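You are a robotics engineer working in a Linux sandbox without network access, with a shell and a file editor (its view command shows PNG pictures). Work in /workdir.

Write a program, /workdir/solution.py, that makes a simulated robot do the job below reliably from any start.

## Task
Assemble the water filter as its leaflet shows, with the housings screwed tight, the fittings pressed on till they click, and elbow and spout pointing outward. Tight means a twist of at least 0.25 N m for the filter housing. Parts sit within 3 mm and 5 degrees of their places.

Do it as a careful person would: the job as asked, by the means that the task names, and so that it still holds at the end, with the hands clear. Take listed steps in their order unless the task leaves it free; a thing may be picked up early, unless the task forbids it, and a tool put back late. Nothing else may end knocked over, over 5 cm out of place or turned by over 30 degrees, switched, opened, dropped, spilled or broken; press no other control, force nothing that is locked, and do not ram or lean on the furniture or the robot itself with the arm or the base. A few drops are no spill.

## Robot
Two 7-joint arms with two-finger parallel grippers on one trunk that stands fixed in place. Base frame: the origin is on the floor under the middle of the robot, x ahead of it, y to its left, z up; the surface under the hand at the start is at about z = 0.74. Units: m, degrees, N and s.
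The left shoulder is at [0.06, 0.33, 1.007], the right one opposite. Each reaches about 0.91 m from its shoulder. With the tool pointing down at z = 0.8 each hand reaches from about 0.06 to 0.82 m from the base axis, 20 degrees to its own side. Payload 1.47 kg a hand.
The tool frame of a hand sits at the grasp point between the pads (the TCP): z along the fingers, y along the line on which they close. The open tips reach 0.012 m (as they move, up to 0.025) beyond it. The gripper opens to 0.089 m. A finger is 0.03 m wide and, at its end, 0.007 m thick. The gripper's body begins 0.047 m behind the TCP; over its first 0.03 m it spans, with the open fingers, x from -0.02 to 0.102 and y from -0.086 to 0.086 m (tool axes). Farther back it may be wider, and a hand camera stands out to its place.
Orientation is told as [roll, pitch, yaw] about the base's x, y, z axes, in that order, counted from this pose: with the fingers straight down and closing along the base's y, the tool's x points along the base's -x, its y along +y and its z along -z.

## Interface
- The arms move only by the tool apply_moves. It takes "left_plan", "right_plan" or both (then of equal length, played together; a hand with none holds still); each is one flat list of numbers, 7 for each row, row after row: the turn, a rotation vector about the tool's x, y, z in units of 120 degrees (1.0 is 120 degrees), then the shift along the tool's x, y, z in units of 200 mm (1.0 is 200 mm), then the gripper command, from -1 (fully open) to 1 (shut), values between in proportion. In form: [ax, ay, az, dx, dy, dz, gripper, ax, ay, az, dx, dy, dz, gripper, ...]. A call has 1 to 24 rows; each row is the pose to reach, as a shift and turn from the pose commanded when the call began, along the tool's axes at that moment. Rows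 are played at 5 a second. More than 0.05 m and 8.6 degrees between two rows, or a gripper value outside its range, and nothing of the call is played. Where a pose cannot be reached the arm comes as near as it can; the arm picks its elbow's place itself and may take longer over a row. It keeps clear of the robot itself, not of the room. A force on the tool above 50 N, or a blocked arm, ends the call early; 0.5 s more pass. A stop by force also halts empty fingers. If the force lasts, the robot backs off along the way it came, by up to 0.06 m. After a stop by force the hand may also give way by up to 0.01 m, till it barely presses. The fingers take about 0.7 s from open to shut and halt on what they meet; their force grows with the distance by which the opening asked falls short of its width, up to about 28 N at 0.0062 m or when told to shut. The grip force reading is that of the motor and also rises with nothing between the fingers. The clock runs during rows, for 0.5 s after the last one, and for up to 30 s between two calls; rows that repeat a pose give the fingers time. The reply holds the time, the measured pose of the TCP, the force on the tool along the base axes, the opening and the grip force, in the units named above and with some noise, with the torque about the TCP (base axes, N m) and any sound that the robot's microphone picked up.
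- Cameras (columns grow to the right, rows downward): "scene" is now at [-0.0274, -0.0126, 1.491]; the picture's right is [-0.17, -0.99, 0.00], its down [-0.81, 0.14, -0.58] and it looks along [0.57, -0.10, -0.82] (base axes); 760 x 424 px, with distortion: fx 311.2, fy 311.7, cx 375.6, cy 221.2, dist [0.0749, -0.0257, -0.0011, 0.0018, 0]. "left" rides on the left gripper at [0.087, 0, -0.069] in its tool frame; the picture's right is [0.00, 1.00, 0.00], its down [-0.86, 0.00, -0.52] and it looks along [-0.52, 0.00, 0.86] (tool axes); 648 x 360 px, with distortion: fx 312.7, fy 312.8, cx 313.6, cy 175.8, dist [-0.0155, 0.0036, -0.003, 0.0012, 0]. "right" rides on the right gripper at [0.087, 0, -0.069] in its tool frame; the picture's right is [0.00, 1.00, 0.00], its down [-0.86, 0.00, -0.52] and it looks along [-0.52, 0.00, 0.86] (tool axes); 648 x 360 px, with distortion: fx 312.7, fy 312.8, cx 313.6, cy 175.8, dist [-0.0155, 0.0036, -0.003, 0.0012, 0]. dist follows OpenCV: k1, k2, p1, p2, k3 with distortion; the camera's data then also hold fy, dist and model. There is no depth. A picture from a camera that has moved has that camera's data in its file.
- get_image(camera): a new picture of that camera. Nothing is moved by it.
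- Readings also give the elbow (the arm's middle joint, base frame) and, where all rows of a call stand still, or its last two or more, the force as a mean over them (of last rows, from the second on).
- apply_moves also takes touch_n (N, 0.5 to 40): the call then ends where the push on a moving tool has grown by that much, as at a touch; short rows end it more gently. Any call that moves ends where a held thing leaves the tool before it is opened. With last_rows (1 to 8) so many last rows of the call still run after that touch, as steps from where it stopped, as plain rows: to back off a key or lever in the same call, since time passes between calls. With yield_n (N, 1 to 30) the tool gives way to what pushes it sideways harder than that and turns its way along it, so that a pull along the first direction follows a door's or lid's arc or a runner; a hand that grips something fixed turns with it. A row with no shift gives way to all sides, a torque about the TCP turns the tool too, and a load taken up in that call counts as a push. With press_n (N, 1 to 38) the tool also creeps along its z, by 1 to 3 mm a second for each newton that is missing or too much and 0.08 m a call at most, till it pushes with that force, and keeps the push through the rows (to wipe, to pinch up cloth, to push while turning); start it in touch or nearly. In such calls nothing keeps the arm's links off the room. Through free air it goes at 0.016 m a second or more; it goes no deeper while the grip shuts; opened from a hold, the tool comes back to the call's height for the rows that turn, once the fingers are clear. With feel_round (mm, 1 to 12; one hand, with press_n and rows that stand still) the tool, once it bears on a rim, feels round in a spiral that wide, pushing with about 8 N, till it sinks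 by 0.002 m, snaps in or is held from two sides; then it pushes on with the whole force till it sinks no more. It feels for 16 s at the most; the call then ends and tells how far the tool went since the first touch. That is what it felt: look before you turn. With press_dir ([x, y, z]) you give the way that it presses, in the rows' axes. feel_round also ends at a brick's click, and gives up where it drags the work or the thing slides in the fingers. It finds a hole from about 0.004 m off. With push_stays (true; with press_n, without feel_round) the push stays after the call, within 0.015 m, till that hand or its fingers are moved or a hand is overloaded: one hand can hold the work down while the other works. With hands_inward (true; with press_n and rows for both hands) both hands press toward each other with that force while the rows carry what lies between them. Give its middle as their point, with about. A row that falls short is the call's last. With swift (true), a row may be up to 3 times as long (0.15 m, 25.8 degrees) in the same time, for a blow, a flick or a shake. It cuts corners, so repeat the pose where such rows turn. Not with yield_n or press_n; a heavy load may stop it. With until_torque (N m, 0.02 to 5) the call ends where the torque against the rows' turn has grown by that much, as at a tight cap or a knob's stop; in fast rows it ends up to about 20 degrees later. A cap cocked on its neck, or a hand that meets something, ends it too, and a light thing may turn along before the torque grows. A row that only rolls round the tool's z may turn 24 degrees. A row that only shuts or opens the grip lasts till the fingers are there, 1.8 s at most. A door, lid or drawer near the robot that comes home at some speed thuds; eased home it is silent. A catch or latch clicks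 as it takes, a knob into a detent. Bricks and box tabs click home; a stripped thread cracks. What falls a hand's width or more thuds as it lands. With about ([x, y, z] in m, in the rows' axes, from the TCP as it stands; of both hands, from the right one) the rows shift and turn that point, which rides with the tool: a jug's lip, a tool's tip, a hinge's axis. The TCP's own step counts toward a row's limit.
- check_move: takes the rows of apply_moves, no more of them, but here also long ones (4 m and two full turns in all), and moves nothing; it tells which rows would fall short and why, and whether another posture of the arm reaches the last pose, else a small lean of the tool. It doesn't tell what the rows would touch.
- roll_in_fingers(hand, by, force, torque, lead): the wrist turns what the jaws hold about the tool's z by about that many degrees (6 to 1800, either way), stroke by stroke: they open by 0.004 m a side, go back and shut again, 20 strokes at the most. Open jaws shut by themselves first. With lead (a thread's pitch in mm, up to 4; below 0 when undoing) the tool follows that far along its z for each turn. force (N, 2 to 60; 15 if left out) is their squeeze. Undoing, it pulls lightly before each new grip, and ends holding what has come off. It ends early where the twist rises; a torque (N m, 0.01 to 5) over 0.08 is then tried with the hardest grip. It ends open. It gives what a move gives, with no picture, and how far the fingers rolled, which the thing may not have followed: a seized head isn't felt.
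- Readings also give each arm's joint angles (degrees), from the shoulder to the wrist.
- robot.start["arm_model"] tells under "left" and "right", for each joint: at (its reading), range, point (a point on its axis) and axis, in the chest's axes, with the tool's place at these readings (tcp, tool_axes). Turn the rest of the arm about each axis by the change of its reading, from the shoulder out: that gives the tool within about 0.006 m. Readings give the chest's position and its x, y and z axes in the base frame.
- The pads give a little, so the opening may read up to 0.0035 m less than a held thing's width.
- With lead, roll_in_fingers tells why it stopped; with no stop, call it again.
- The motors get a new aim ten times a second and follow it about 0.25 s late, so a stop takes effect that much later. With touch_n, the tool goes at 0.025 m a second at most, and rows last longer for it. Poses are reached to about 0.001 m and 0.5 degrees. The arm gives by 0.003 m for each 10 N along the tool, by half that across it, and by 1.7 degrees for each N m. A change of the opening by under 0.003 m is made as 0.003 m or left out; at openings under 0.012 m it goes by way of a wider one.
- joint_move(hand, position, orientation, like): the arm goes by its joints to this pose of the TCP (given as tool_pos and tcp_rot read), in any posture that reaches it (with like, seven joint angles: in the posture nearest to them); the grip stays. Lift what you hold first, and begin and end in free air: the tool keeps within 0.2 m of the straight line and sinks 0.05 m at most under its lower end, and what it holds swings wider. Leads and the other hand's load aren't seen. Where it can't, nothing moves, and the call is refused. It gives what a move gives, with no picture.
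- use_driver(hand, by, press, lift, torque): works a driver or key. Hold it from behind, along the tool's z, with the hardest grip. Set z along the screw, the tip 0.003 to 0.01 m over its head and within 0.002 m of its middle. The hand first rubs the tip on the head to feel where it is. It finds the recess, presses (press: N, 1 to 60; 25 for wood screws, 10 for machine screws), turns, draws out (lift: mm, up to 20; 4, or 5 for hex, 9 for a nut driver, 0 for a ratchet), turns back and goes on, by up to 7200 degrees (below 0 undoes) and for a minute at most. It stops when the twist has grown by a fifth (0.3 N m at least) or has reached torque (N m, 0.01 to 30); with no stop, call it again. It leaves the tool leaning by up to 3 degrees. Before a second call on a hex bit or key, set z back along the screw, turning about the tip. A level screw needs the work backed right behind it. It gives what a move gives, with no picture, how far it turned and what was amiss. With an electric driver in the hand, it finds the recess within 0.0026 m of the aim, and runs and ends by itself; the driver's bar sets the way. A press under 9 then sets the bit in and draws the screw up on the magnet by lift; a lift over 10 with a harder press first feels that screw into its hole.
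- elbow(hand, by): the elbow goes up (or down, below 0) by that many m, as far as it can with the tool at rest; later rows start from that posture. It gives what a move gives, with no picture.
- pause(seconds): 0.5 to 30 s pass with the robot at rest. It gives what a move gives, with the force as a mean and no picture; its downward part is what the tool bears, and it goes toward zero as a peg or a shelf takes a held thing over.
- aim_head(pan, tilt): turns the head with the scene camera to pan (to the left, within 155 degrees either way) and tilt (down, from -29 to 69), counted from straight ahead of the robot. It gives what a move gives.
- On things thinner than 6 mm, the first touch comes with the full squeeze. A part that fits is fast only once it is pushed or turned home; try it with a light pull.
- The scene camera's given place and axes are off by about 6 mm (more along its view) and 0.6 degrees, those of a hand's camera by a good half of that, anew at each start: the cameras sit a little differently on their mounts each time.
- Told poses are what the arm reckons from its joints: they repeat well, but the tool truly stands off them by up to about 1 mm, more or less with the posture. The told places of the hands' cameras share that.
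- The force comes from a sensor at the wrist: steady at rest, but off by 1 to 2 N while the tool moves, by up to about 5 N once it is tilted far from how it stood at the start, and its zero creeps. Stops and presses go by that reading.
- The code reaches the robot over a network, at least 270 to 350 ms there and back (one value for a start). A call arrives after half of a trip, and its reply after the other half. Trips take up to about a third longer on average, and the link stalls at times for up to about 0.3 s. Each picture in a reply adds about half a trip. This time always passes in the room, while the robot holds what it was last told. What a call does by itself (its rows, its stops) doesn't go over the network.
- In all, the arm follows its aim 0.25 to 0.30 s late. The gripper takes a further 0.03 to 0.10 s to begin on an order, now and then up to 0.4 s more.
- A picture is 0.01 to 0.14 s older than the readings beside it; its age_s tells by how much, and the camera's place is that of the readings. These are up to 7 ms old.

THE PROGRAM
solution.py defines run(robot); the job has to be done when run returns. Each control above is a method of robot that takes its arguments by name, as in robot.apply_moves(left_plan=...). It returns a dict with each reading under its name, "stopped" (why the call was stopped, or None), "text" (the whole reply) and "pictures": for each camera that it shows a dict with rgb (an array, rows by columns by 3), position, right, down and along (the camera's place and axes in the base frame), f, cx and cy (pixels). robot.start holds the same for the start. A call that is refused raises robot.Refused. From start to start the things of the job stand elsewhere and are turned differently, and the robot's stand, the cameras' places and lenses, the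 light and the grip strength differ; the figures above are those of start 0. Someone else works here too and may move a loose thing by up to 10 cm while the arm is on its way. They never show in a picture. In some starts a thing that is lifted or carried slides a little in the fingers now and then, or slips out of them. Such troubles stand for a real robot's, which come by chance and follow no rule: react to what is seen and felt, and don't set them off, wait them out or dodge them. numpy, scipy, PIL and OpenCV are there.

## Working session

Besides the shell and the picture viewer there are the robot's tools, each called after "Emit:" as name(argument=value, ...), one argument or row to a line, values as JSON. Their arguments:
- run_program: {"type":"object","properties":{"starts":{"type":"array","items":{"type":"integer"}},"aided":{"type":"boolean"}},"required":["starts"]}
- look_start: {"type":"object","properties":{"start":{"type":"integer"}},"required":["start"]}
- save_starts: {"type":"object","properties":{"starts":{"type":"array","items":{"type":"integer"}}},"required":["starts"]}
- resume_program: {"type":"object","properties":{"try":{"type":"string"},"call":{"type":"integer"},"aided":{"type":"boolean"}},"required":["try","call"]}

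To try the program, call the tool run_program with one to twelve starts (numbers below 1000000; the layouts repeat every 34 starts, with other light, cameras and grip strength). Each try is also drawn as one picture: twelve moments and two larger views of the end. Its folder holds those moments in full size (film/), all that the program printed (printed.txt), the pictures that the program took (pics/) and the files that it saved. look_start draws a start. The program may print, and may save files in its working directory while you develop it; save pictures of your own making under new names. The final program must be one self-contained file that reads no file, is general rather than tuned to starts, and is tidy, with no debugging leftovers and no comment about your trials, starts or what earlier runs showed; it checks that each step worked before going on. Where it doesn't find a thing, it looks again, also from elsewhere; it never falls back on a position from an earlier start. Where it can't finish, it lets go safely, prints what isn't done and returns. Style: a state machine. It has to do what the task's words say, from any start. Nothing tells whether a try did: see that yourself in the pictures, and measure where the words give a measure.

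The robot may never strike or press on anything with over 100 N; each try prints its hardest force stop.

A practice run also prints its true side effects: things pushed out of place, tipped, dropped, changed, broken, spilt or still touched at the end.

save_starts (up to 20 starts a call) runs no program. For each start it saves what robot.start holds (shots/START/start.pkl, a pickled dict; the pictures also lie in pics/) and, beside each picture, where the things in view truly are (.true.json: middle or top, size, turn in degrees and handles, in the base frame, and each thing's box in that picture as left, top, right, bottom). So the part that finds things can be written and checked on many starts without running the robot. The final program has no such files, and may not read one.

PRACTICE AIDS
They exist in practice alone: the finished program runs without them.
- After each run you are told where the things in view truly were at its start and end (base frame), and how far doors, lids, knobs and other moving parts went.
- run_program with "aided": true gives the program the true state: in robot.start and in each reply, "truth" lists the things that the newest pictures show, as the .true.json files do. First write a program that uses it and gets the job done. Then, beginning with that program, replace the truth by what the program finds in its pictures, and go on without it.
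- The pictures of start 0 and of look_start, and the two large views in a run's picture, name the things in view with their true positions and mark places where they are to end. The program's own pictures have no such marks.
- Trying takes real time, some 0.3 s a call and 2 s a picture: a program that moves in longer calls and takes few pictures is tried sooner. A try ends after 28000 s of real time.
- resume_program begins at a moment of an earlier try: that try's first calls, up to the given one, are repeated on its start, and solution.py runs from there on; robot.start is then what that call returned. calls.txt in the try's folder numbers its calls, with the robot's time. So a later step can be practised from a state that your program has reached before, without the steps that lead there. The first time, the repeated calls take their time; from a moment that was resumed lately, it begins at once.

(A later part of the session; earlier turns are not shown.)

```bash
cd /workdir && ls && wc -l src/*.py dev/*.py && cat src/00_head.py src/10_geometry.py src/20_shapes.py
```

```text
dev
pics
runs
shots
solution.py
src
start0
view
   14 src/00_head.py
  102 src/10_geometry.py
  152 src/20_shapes.py
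  152 src/30_kinematics.py
  181 src/40_camera.py
  271 src/50_sight.py
   64 dev/ba.py
   12 dev/ba2.py
   27 dev/cam.py
   47 dev/colours.py
    7 dev/dump.py
   15 dev/e1.py
   24 dev/e10.py
   19 dev/e11.py
   25 dev/e2.py
   16 dev/e3.py
   42 dev/e4.py
   23 dev/e5.py
   19 dev/e6.py
   29 dev/e7.py
   22 dev/e8.py
   20 dev/e9.py
   91 dev/eng0.py
   27 dev/kin.py
   37 dev/lib0.py
    9 dev/lib1.py
   41 dev/lib2.py
   46 dev/load.py
   14 dev/m1.py
   25 dev/m2.py
   19 dev/m3.py
   10 dev/m4.py
   17 dev/mont.py
   12 dev/sheet.py
   19 dev/survey_prog.py
   13 dev/t1.py
   18 dev/truth.py
 1681 total
"""Assembles the water filter shown on the leaflet.

The program is a state machine (see `Job`).  It builds a model of the table from the hand
cameras, plans every pick and placement against that model, and checks each step by touch,
sound or sight before it goes on.  Lengths are in millimetres and angles in degrees; they are
converted only where the robot is called.
"""
import itertools
from collections import namedtuple

import cv2
import numpy as np
from scipy import ndimage
from scipy.spatial.transform import Rotation


# --------------------------------------------------------------------------------------------
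# Geometry: poses are 4 x 4 matrices, and most helpers also take stacks of them
# --------------------------------------------------------------------------------------------

X, Y, Z = np.eye(3)


def frame(rotation=np.eye(3), origin=(0, 0, 0)):
    rotation, origin = np.asarray(rotation, float), np.asarray(origin, float)
    pose = np.zeros(np.broadcast_shapes(rotation.shape[:-2], origin.shape[:-1]) + (4, 4))
    pose[..., :3, :3], pose[..., :3, 3], pose[..., 3, 3] = rotation, origin, 1
    return pose


def shift(x=0, y=0, z=0):
    return frame(origin=np.stack(np.broadcast_arrays(x, y, z), -1))


def spin(vector):
    """The pose that turns about the origin by a rotation vector."""
    vector = np.asarray(vector, float)
    matrix = Rotation.from_rotvec(vector.reshape(-1, 3), degrees=True).as_matrix()
    return frame(matrix.reshape(vector.shape[:-1] + (3, 3)))


def turn(axis, angle):
    return spin(np.multiply.outer(angle, axis))


def inverse(pose):
    return np.linalg.inv(pose)


def moved(pose, points):
    return np.asarray(points, float) @ np.swapaxes(pose[..., :3, :3], -1, -2) + pose[..., None, :3, 3]


def point_of(pose, point):
    return pose[..., :3, :3] @ np.asarray(point, float) + pose[..., :3, 3]


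def raised(pose, height):
    return shift(z=height) @ pose


def norm(vectors):
    return np.linalg.norm(vectors, axis=-1)


def unit(vectors):
    return vectors / np.maximum(norm(vectors), 1e-9)[..., None]


def angle_between(a, b):
    return np.degrees(np.arccos(np.clip(np.sum(unit(a) * unit(b), -1), -1, 1)))


def rotation_vector(pose):
    vector = Rotation.from_matrix(pose[..., :3, :3].reshape(-1, 3, 3)).as_rotvec(degrees=True)
    return vector.reshape(pose.shape[:-2] + (3,))


def swing(a, b):
    """The smallest rotation that takes direction a to direction b."""
    axis = np.cross(a, b)
    if norm(axis) < 1e-9:
        axis = np.cross(a, X if abs(a[0]) < 0.9 else Y)
    return turn(unit(axis), angle_between(a, b))


def turned_about(pose, rotation, pivot):
    return frame(origin=pivot) @ rotation @ frame(origin=-np.asarray(pivot)) @ pose


def blend(start, end, shares):
    """Poses on the straight way from one pose to another."""
    step = inverse(start) @ end
    return start @ frame(spin(np.outer(shares, rotation_vector(step)))[:, :3, :3],
                         np.outer(shares, step[:3, 3]))


def heading(pose):
    return np.degrees(np.arctan2(pose[..., 1, 0], pose[..., 0, 0]))


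def tilt(pose):
    return angle_between(pose[..., :3, 2], Z)


def wrapped(angle):
    return (angle + 180) % 360 - 180


def grid(*axes):
    return np.stack(np.meshgrid(*axes, indexing="ij"), -1).reshape(-1, len(axes)).astype(float)


def circle(count):
    angles = np.arange(count) * 2 * np.pi / count
    return np.stack([np.cos(angles), np.sin(angles), 0 * angles], 1)


# --------------------------------------------------------------------------------------------
# Shapes of the things on the table, each built of rods and slabs
# --------------------------------------------------------------------------------------------

TABLE = 740.0
Solid = namedtuple("Solid", "pose half is_round bore colour")


def rod(radius, bottom, top, colour, pose=np.eye(4), bore=0.0):
    return Solid(pose @ shift(z=(bottom + top) / 2), np.array([radius, radius, (top - bottom) / 2]), True, bore, colour)


def slab(length, width, bottom, top, colour, pose=np.eye(4)):
    return Solid(pose @ shift(z=(bottom + top) / 2), np.array([length, width, top - bottom]) / 2, False, 0.0, colour)


def gap_to(solid, pose, points):
    """Signed distances of points from a solid that belongs to a body at this pose."""
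    place = pose @ solid.pose
    local = np.abs((points - place[:3, 3]) @ place[:3, :3])
    if solid.is_round:
        radial = np.hypot(local[..., 0], local[..., 1])
        sides = [np.maximum(radial - solid.half[0], solid.bore - radial) if solid.bore else radial - solid.half[0],
                 local[..., 2] - solid.half[2]]
    else:
        sides = [local[..., i] - solid.half[i] for i in range(3)]
    return np.sqrt(sum(np.maximum(side, 0) ** 2 for side in sides)) + np.minimum(np.maximum.reduce(sides), 0)


def ray_entry(solid, pose, origin, directions):
    """How far along each direction a ray from the origin enters the solid; infinite on a miss."""
    place = pose @ solid.pose
    start, way = (origin - place[:3, 3]) @ place[:3, :3], directions @ place[:3, :3] + 1e-12
    ends = (np.array([-solid.half, solid.half]) - start)[:, None] / way
    enter, leave = ends.min(0), ends.max(0)
    if not solid.is_round:
        enter, leave = enter.max(1), leave.min(1)
        return np.where((enter < leave) & (leave > 0), enter, np.inf)
    square = np.sum(way[:, :2] ** 2, 1)
    nearest = -(way[:, :2] @ start[:2]) / square
    miss = start[:2] @ start[:2] / square - nearest ** 2
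    outer, inner = (np.sqrt(np.maximum(r ** 2 / square - miss, 0)) for r in (solid.half[0], solid.bore))
    enter, leave = np.maximum(enter[:, 2], nearest - outer), np.minimum(leave[:, 2], nearest + outer)
    enter = np.where(np.abs(enter - nearest) < inner, nearest + inner, enter)
    return np.where((enter < leave) & (leave > 0), enter, np.inf)


def skin(solid, spacing):
    """Points on the surface of a solid, in the frame of its body."""
    def steps(half):
        return np.linspace(-half, half, int(np.ceil(2 * half / spacing)) + 1)

    if solid.is_round:
        radius, height = solid.half[0], solid.half[2]
        rings = [(radius, z) for z in steps(height)]
        rings += [(r, z) for r in np.arange(radius - spacing, solid.bore, -spacing) for z in (-height, height)]
        points = np.vstack([circle(max(6, int(2 * np.pi * r / spacing))) * r + z * Z for r, z in rings])
    else:
        points = grid(*map(steps, solid.half))
        points = points[np.isclose(np.abs(points), solid.half).any(1)]
    return moved(solid.pose, points)


def outline(solid, eye, spacing):
    """Points and directions of the edges that a solid may show to an eye, in its body's frame."""
    def steps(half):
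        count = max(1, min(40, int(2 * half / spacing)))
        return ((np.arange(count) + 0.5) / count * 2 - 1) * half

    eye, pieces = point_of(inverse(solid.pose), eye), []
    if solid.is_round:
        radius, height = solid.half[0], solid.half[2]
        if height > 1:
            aside = np.degrees(np.arccos(min(1, radius / max(norm(eye[:2]), 1e-6))))
            for angle in np.degrees(np.arctan2(eye[1], eye[0])) + np.array([-aside, aside]):
                pieces.append((moved(turn(Z, angle), grid([radius], [0], steps(height))), Z))
        for r, z in itertools.product({radius, solid.bore} - {0}, (-height, height)):
            ring = circle(int(np.clip(2 * np.pi * r / spacing, 6, 60)))
            pieces.append((ring * r + z * Z, np.cross(Z, ring)))
    else:
        for axis in range(3):
            spans = [steps(half) if i == axis else (-half, half) for i, half in enumerate(solid.half)]
            pieces.append((grid(*spans), np.eye(3)[axis]))
    points = np.vstack([points for points, _ in pieces])
    ways = np.vstack([np.broadcast_to(way, points.shape) for points, way in pieces])
    return moved(solid.pose, points), ways @ solid.pose[:3, :3].T


BASE_TOP = 36.0
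COLLARS = [(-87, 32), (0, 32), (87, 32)]
STUDS = {"elbow": (-105, -50), "gauge": (-40, -50), "knob": (35, -50), "spout": (105, -50)}
STUD_HEIGHT = 14.0
SPOUT_HOLDER = shift(-10, -70, 8)
SPOUT_BEND = [rod(6, -6, 6, "chrome", shift(35, 0, 135) @ turn(Y, angle) @ shift(-35)) for angle in range(9, 180, 18)]

SHAPES = {
    "ring": [rod(28, 0, 5, "red", bore=23.7)],
    "sediment": [rod(18.8, 0, 100, "white")],
    "carbon": [rod(18.8, 0, 100, "black")],
    "resin": [rod(18.8, 0, 100, "orange")],
    "plug": [rod(18, 12, 16, "green"), rod(4.7, 0, 12, "green"), rod(8, 16, 30, "green")],
    "housing": [rod(28, 94, 118, "blue"), rod(25, 0, 94, "glass"), rod(25, 118, 124, "glass")],
    "gauge": [rod(16, 33.8, 34, "white"), rod(17, 20, 33.8, "chrome"), rod(8, 0, 20, "chrome")],
    "knob": [rod(14, 0, 24, "blue")],
    "elbow": [rod(10, 0, 32, "grey"), rod(7.5, 6, 34, "grey", shift(z=23) @ turn(Y, 90))],
    "spout": [rod(6, 30, 135, "chrome"), rod(10, 0, 30, "chrome"), *SPOUT_BEND, rod(6, 121, 135, "chrome", shift(70))],
    "base": [slab(280, 150, 0, BASE_TOP, "white"),
             *[rod(22.7, BASE_TOP, BASE_TOP + 20, "white", shift(*at), bore=20) for at in COLLARS],
             *[rod(5, BASE_TOP, BASE_TOP + 26, "white", shift(*at)) for at in COLLARS],
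             *[rod(radius, BASE_TOP, BASE_TOP + STUD_HEIGHT, "chrome", shift(*at))
               for radius, at in zip((4.5, 3.5, 4, 5), STUDS.values())]],
    "ring board": [slab(270, 240, 0, 8, "teal"), slab(34, 182, 8, 22, "teal", shift(-5)),
                   *[slab(7, 60, 8, 16, "teal", shift(x, y)) for x in (-104, -76) for y in (-87, 0, 87)]],
    "spout board": [slab(270, 240, 0, 8, "teal"), rod(13, 0, 26, "teal", SPOUT_HOLDER, bore=10),
                    *[rod(4, 8, 20, "teal", shift(-95, y)) for y in (-70, 0, 70)]],
    "leaflet": [slab(3, 430, 0, 318, "paper", turn(Y, 33.5))],
}
FURNISHINGS = ("leaflet", "base", "ring board", "spout board")


class Body:
    """A thing in the robot's model of the table."""

    def __init__(self, kind, pose, solids=None):
        self.kind, self.pose = kind, pose
        self.solids = solids or SHAPES[kind]
        self.skin = np.vstack([skin(solid, 6 if max(solid.half) < 100 else 25) for solid in self.solids])
        self.middle = (self.skin.min(0) + self.skin.max(0)) / 2
        self.reach = norm(self.skin - self.middle).max()

    @property
    def centre(self):
        return point_of(self.pose, self.middle)

    @property
    def bottom(self):
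        return moved(self.pose, self.skin)[:, 2].min()

    def gap(self, points):
        return np.min([gap_to(solid, self.pose, points) for solid in self.solids], 0)

    def hides(self, eye, points):
        """Which of the points the body hides from an eye."""
        rays, hidden = unit(points - eye), np.zeros(len(points), bool)
        near = norm(np.cross(rays, self.centre - eye)) < self.reach + 3
        if near.any():
            entry = np.min([ray_entry(solid._replace(half=solid.half - 0.1, bore=solid.bore and solid.bore + 0.1),
                                      self.pose, eye, rays[near]) for solid in self.solids], 0)
            hidden[near] = entry < norm(points[near] - eye) - 0.3
        return hidden
```

```bash
cd /workdir && cat src/30_kinematics.py src/40_camera.py
```

```text
# --------------------------------------------------------------------------------------------
# The robot's own shape and joints
# --------------------------------------------------------------------------------------------

FULL_OPENING = 89.0
TOOL_DOWN = frame(np.diag([-1.0, 1.0, -1.0]))
CAMERA_IN_TOOL = shift(87, 0, -69) @ turn(Y, -31.13) @ turn(Z, 90)


def tip_depth(opening):
    """How far the finger tips stand beyond the TCP: the fingers swing on links."""
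    return np.sqrt(55 ** 2 - (opening / 2 - 9) ** 2) - 29.2


def balls(points, radius):
    points = np.atleast_2d(np.asarray(points, float))
    return np.c_[points, np.full(len(points), float(radius))]


def finger_balls(opening):
    """The pads of both fingers as rows of (x, y, z, radius) in the tool frame."""
    inner, tip = opening / 2, tip_depth(opening)
    across = np.linspace(-14, 14, 5)
    finger = np.vstack([balls(grid(across, [inner + 1, inner + 6], tip - np.array([1, 8, 15])), 1),
                        balls(grid(across[::2] * 0.75, [inner + 5], tip - np.array([23, 31, 39])), 5)])
    return np.vstack([finger, finger * (1, -1, 1, 1)])


def palm_balls(opening):
    """The rest of the hand: finger links, body, camera and wrist."""
    inner, tip = opening / 2, tip_depth(opening)
    links = np.vstack([balls(grid([-6, 6], [inner + 9], [tip - 48]), 9),
                       balls([(0, inner + 16, tip - 58), (0, inner + 25, tip - 68),
                              (0, inner + 32, tip - 80), (0, inner / 2 + 38, -88)], 10)])
    return np.vstack([links, links * (1, -1, 1, 1),
                      balls(grid([-12, 0, 12], np.linspace(-42, 42, 7), [-57]), 10),
                      balls(grid([0], [-27, 0, 27], [-80]), 25),
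                      balls(grid([0], [-18, 18], [-108]), 32),
                      balls(grid([0], [-8, 8], [-140]), 38),
                      balls(grid([0], [0], [-170, -200, -230]), 40),
                      balls(grid([-46], [-8, 8], [-94, -108]), 14),
                      balls(grid([93], [-10, 10], [-82]), 20),
                      balls([(70, 0, -100), (48, 0, -114)], 16)])


def hand_balls(opening):
    return np.vstack([finger_balls(opening), palm_balls(opening)])


def finger_body(tool, opening):
    """The fingers as they stand in their own camera's way, drawn a little too large."""
    tip = tip_depth(opening)
    return Body("fingers", tool, [slab(33, thick, tip - back, tip - front, "black", shift(y=side * (opening + thick) / 2))
                                  for thick, back, front in ((9, 17, -1.5), (12, 38, 15), (21, 75, 37)) for side in (-1, 1)])


def placed_balls(poses, local):
    """Balls given in a frame, for each of a stack of poses of that frame."""
    centres = moved(poses, local[:, :3])
    return np.concatenate([centres, np.broadcast_to(local[:, 3:], centres.shape[:-1] + (1,))], -1)


class Chain:
    """Forward and inverse kinematics of one arm, with the elbow kept over the shoulder."""

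    SOLVED = [0, 1, 3, 4, 5, 6]

    def __init__(self, start, side):
        model = start["arm_model"][side]
        chest = frame(np.transpose(start["chest axes"]), 1000 * np.array(start["chest position"]))
        self.zero = np.array(model["at"], float)
        self.limits = np.array(model["range"], float)
        self.points = moved(chest, 1000 * np.array(model["point"]))
        self.axes = unit(np.array(model["axis"]) @ chest[:3, :3].T)
        self.tool = chest @ frame(Rotation.from_matrix(np.transpose(model["tool_axes"])).as_matrix(),
                                  1000 * np.array(model["tcp"]))
        self.shoulder = self.points[0]

    def forward(self, joints):
        """Tool poses, joint points and joint axes for a stack of joint angles."""
        change = np.radians(np.atleast_2d(joints) - self.zero)
        rotation, origin = np.tile(np.eye(3), (len(change), 1, 1)), np.zeros((len(change), 3))
        points, axes = [], []
        for point, axis, angle in zip(self.points, self.axes, change.T[:, :, None, None]):
            cross = np.cross(np.eye(3), axis)
            points.append(rotation @ point + origin)
            axes.append(rotation @ axis)
            rotation = rotation @ (np.eye(3) + np.sin(angle) * cross + (1 - np.cos(angle)) * (cross @ cross))
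            origin = points[-1] - rotation @ point
        return frame(rotation, origin) @ self.tool, np.stack(points, 1), np.stack(axes, 1)

    def descend(self, goals, joints, rounds=14):
        """Damped least squares from the given joint angles; also returns the miss in mm."""
        joints = np.array(np.broadcast_to(joints, (len(goals), 7)), float)
        for _ in range(rounds + 1):
            tools, points, axes = self.forward(joints)
            miss = np.c_[goals[:, :3, 3] - tools[:, :3, 3],
                         200 * np.radians(rotation_vector(goals @ inverse(tools)))]
            slope = np.concatenate([np.cross(axes, tools[:, None, :3, 3] - points), 200 * axes], 2)
            slope = slope[:, self.SOLVED]
            step = np.linalg.solve(slope @ slope.swapaxes(1, 2) + 60 * np.eye(6), slope @ miss[..., None])[..., 0]
            step[:, :5] *= np.minimum(1, 0.5 / np.abs(step[:, :5]).max(1, initial=1e-9))[:, None]
            joints[:, self.SOLVED] += np.degrees(step)
            joints[:, 3] = np.clip(joints[:, 3], 28, 180)
        return joints, norm(miss)

    def strain(self, joints, miss=0.0):
        """How awkward a posture is; infinite where it should not be used."""
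        bend, roll, wrist, twist = joints[..., 3], *np.abs(np.moveaxis(joints[..., 4:], -1, 0))
        excess = [(62 - bend) / 10, (bend - 150) / 10, (roll - 90) / 20, (35 - wrist) / 10,
                  (twist - 145) / 12, (joints[..., 5] - 125) / 15]
        usable = ((joints > self.limits[:, 0] + 6) & (joints < self.limits[:, 1] - 6)).all(-1)
        usable &= (miss < 1) & (bend > 40) & (wrist > 12) & (roll < 140) & (np.abs(joints[..., 0]) < 110)
        return np.where(usable, np.sum(np.maximum(excess, 0) ** 2, 0), np.inf)

    def solve(self, goals):
        """The easiest posture for each of a stack of tool poses, and its strain."""
        best, strain = np.zeros((len(goals), 7)), np.full(len(goals), np.inf)
        wrist = goals[:, :3, 3] - 247 * goals[:, :3, 2] - self.shoulder
        for bend in (70, -40):
            todo = np.flatnonzero((strain > 1) & (norm(wrist) < 730) & ((bend > 0) | (goals[:, 2, 2] > -0.93)))
            if len(todo) == 0:
                continue
            seed = np.tile([0.0, 10, 0, 110, 0, bend, 0], (len(todo), 1))
            seed[:, 0] = np.degrees(np.arctan2(wrist[todo, 1], wrist[todo, 0])) * np.sign(self.axes[0, 2])
            tools, _, axes = self.forward(seed)
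            seed[:, 6] = heading(inverse(tools) @ goals[todo]) * np.sum(axes[:, 6] * tools[:, :3, 2], 1)
            joints, miss = self.descend(goals[todo], seed)
            joints = wrapped(joints)
            found = self.strain(joints, miss)
            better = found < strain[todo]
            best[todo[better]], strain[todo[better]] = joints[better], found[better]
        return best, strain

    def link_balls(self, joints):
        """Upper arm, forearm and wrist as balls in the base frame, for a stack of postures."""
        tools, points, axes = self.forward(joints)
        shoulder, elbow, wrist = points[:, 0], points[:, 3], points[:, 5]
        bend = wrist + axes[:, 4] * np.sum((elbow - wrist) * axes[:, 4], 1)[:, None] * 0.7
        runs = [(shoulder, elbow, 4, 68), (elbow, bend, 3, 62), (bend, wrist, 5, 50),
                (wrist, point_of(tools, (0, 0, -247)), 2, 52)]
        return np.stack([np.c_[a + (b - a) * share, np.full(len(a), radius)]
                         for a, b, count, radius in runs for share in np.linspace(0, 1, count + 1)[1:]], 1)


def looking_at(target, distance, azimuth, lean):
    """The tool pose whose camera looks at a point, leaning from the vertical toward an azimuth."""
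    tool = turn(Z, azimuth) @ turn(Y, 31.13 - np.asarray(lean)) @ TOOL_DOWN
    camera = tool @ CAMERA_IN_TOOL
    return frame(origin=np.asarray(target) - point_of(camera, (0, 0, distance))) @ tool


# --------------------------------------------------------------------------------------------
# Pictures
# --------------------------------------------------------------------------------------------

# Each colour as log(R/G), log(B/G) and log(G), counted from the table's wood: mean, then spread.
COLOURS = {
    "wood": ((0.0, 0.0, -0.03), (0.04, 0.05, 0.2)),
    "teal": ((-0.39, 0.49, -0.4), (0.035, 0.035, 0.2)),
    "white": ((-0.27, 0.44, 0.3), (0.035, 0.05, 0.25)),
    "black": ((-0.21, 0.48, -1.4), (0.07, 0.08, 0.25)),
    "grey": ((-0.27, 0.47, -0.4), (0.04, 0.06, 0.25)),
    "orange": ((0.29, -0.52, -0.45), (0.09, 0.12, 0.3)),
    "red": ((0.8, 0.36, -1.0), (0.17, 0.08, 0.3)),
    "green": ((-1.02, -0.33, -0.08), (0.16, 0.12, 0.25)),
    "blue": ((-0.62, 0.98, -0.45), (0.15, 0.11, 0.35)),
    "glass on teal": ((-0.51, 0.66, -0.5), (0.06, 0.07, 0.2)),
    "glass on wood": ((-0.33, 0.5, -0.35), (0.1, 0.15, 0.2)),
}


class Camera:
    """A hand camera.  `mount` corrects the pose that the robot tells for it."""

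    def __init__(self, picture):
        self.matrix = np.array([[picture["f"], 0, picture["cx"]],
                                [0, picture.get("fy", picture["f"]), picture["cy"]], [0, 0, 1]])
        self.height, self.width = picture["rgb"].shape[:2]
        self.maps = cv2.initUndistortRectifyMap(self.matrix, np.array(picture.get("dist", np.zeros(5)), float),
                                                None, self.matrix, (self.width, self.height), cv2.CV_32FC1)
        self.mount = np.eye(4)
        self.wood = None


class View:
    """One picture, free of distortion, with the place from which it was taken."""

    def __init__(self, camera, picture, opening):
        self.camera, self.opening = camera, opening
        self.rgb = cv2.remap(picture["rgb"], *camera.maps, cv2.INTER_CUBIC, borderMode=cv2.BORDER_REPLICATE)
        axes = np.transpose([picture["right"], picture["down"], picture["along"]])
        self.told = frame(Rotation.from_matrix(axes).as_matrix(), 1000 * np.array(picture["position"]))
        self.tool = self.told @ inverse(CAMERA_IN_TOOL)
        self.fingers = finger_body(self.tool, opening)
        self.smooth = cv2.GaussianBlur(np.sqrt(self.rgb.astype(np.float32) + 8), (0, 0), 0.6)
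        self.likeness = {}

    def tints(self):
        red, green, blue = np.moveaxis(2 * np.log(self.smooth), -1, 0)
        return np.dstack([red - green, blue - green, green])

    def weigh_colours(self):
        """Works out the log-likelihood of each colour at each pixel.  The exposure differs from
        picture to picture, so it is taken from the wood or the boards in view."""
        tints, gains = self.tints() - self.camera.wood, []
        for name in ("wood", "teal"):
            offsets = tints[::3, ::3].reshape(-1, 3) - COLOURS[name][0]
            gains.append(offsets[(norm(offsets[:, :2]) < 0.08) & (np.abs(offsets[:, 2]) < 0.6)])
        gains = np.vstack([gains[0], gains[1][::4], np.zeros((100, 3))])
        tints -= np.median(gains, 0).astype(np.float32)
        for name, (mean, spread) in COLOURS.items():
            distance = np.sum(((tints - np.float32(mean)) / np.float32(spread)) ** 2, -1)
            self.likeness[name] = (-5.5 * np.log1p(distance / 8) - np.sum(np.log(spread))).astype(np.float16)

    @property
    def pose(self):
        return self.told @ self.camera.mount

    @property
    def eye(self):
        return self.pose[:3, 3]

    def project(self, points):
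        pose = self.pose
        seen = (points - pose[:3, 3]) @ (pose[:3, :3] @ self.camera.matrix.T)
        return np.where(seen[..., 2:] > 10, seen[..., :2] / np.maximum(seen[..., 2:], 10), -1e4)

    def shows(self, pixels, border=2):
        return ((pixels > border) & (pixels < np.array([self.camera.width, self.camera.height]) - 1 - border)).all(-1)

    def look_up(self, picture, pixels):
        """A map's values at the nearest pixels; those outside the picture get its border's."""
        column = np.clip(pixels[..., 0] + 0.5, 0, self.camera.width - 1).astype(int)
        return picture[np.clip(pixels[..., 1] + 0.5, 0, self.camera.height - 1).astype(int), column]

    def paint(self, picture, points, value, grow=0):
        """Fills the convex outline of some points."""
        depth = (points - self.eye) @ self.pose[:3, 2]
        if (depth > 20).sum() > 2:
            hull = cv2.convexHull(np.clip(self.project(points[depth > 20]), -9000, 9000).astype(np.float32))
            cv2.fillConvexPoly(picture, np.int32(hull * 16), value, shift=4)
            if grow:
                cv2.polylines(picture, [np.int32(hull * 16)], True, value, 2 * grow, shift=4)

    def bearings(self, pixels):
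        return np.c_[pixels, np.ones(len(pixels))] @ inverse(self.camera.matrix).T

    def rays(self, pixels):
        return self.bearings(pixels) @ self.pose[:3, :3].T


def crossing(eye_a, ray_a, eye_b, ray_b):
    """Where pairs of rays meet, and the angle in radians by which they miss each other."""
    ray_a, ray_b, between = unit(ray_a), unit(ray_b), eye_b - eye_a
    normal = np.cross(ray_a, ray_b)
    size = norm(normal) + 1e-9
    far_a, far_b = (np.sum(np.cross(between, ray) * normal, -1) / size ** 2 for ray in (ray_b, ray_a))
    points = (eye_a + ray_a * far_a[:, None] + eye_b + ray_b * far_b[:, None]) / 2
    return points, np.sum(between * normal, -1) / size / np.hypot(far_a, far_b)


def feature_pairs(views):
    """Features found in two views: the views' numbers and the two bearings."""
    sift, matcher, features, pairs = cv2.SIFT_create(1500, contrastThreshold=0.015), cv2.BFMatcher(), [], []
    for view in views:
        spots, looks = sift.detectAndCompute(cv2.cvtColor(view.rgb, cv2.COLOR_RGB2GRAY), None)
        features.append((view.bearings(np.reshape([spot.pt for spot in spots], (-1, 2)) - 0.25), looks))
    for (i, (ways_a, looks_a)), (j, (ways_b, looks_b)) in itertools.combinations(enumerate(features), 2):
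        if min(len(ways_a), len(ways_b)) > 2 and norm(views[i].eye - views[j].eye) > 40:
            pairs += [(i, j, *ways_a[best.queryIdx], *ways_b[best.trainIdx])
                      for best, second in matcher.knnMatch(looks_a, looks_b, 2) if best.distance < 0.75 * second.distance]
    return np.reshape(pairs, (-1, 8))


def calibrate(cameras, views):
    """Finds how the cameras really sit on the hands: rays to one feature must meet, and the
    features of the table top must lie at its height."""
    told = np.array([view.told for view in views])
    owner = np.array([cameras.index(view.camera) for view in views])
    spread = np.tile([3, 3, 3, 0.35, 0.35, 0.35], len(cameras))

    def mounts(errors):
        errors = (errors * spread).reshape(-1, 6)
        return frame(origin=errors[:, :3]) @ spin(errors[:, 3:])

    def meet(errors, pairs):
        poses = told @ mounts(errors)[owner]
        a, b = poses[pairs[:, 0].astype(int)], poses[pairs[:, 1].astype(int)]
        points, miss = crossing(a[:, :3, 3], np.einsum("nij,nj->ni", a[:, :3, :3], pairs[:, 2:5]),
                                b[:, :3, 3], np.einsum("nij,nj->ni", b[:, :3, :3], pairs[:, 5:8]))
        return points[:, 2] - TABLE, miss * cameras[0].matrix[0, 0]

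    def misfit(errors):
        height, miss = meet(errors, pairs)
        return np.r_[miss, 0.15 * height[on_table]]

    errors, pairs = np.zeros(len(spread)), feature_pairs(views)
    height, miss = meet(errors, pairs)
    pairs = pairs[(np.abs(miss) < 10) & (height > -25) & (height < 300)]
    on_table = np.zeros(len(pairs), bool)
    for scale in (2.0, 0.5, 0.4, 0.3):
        errors = least_misfit(misfit, errors, scale, 0.4)[0]
        height, miss = meet(errors, pairs)
        heights = np.arange(-7, 7, 0.25)
        level = heights[np.argmax(np.exp(-(height[np.abs(miss) < 0.6, None] - heights) ** 2 / 4).sum(0))]
        on_table = (np.abs(miss) < 0.6) & (np.abs(height - level) < 2.5) & (scale < 1)
    for camera, mount in zip(cameras, mounts(errors)):
        camera.mount = mount


def find_wood(camera, views):
    """Takes the warmest large patch of colour under the camera for the table's wood."""
    floor = grid(np.arange(420, 800, 6), np.arange(-500, 500, 6), [TABLE])
    tints = np.vstack([view.look_up(view.tints(), view.project(floor))[view.shows(view.project(floor))]
                       for view in views if view.camera is camera])
    warmth = tints[:, 0] - tints[:, 1]
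    camera.wood = np.median(tints[np.abs(warmth - np.percentile(warmth, 85)) < 0.15], 0)


def least_misfit(misfit, values, scale, noise, rounds=5):
    """Robust Gauss-Newton.  The values are counted in spreads about their expected zero.
    Returns them with their covariance."""
    for _ in range(rounds):
        residual = misfit(values)
        weight = 1 / np.sqrt(1 + (residual / scale) ** 2) / noise
        slope = np.stack([misfit(values + step) - residual for step in 1e-4 * np.eye(len(values))], 1) * 1e4
        slope *= weight[:, None]
        covariance = inverse(slope.T @ slope + np.eye(len(values)))
        values = values - covariance @ (slope.T @ (residual * weight) + values)
    return values, covariance
```

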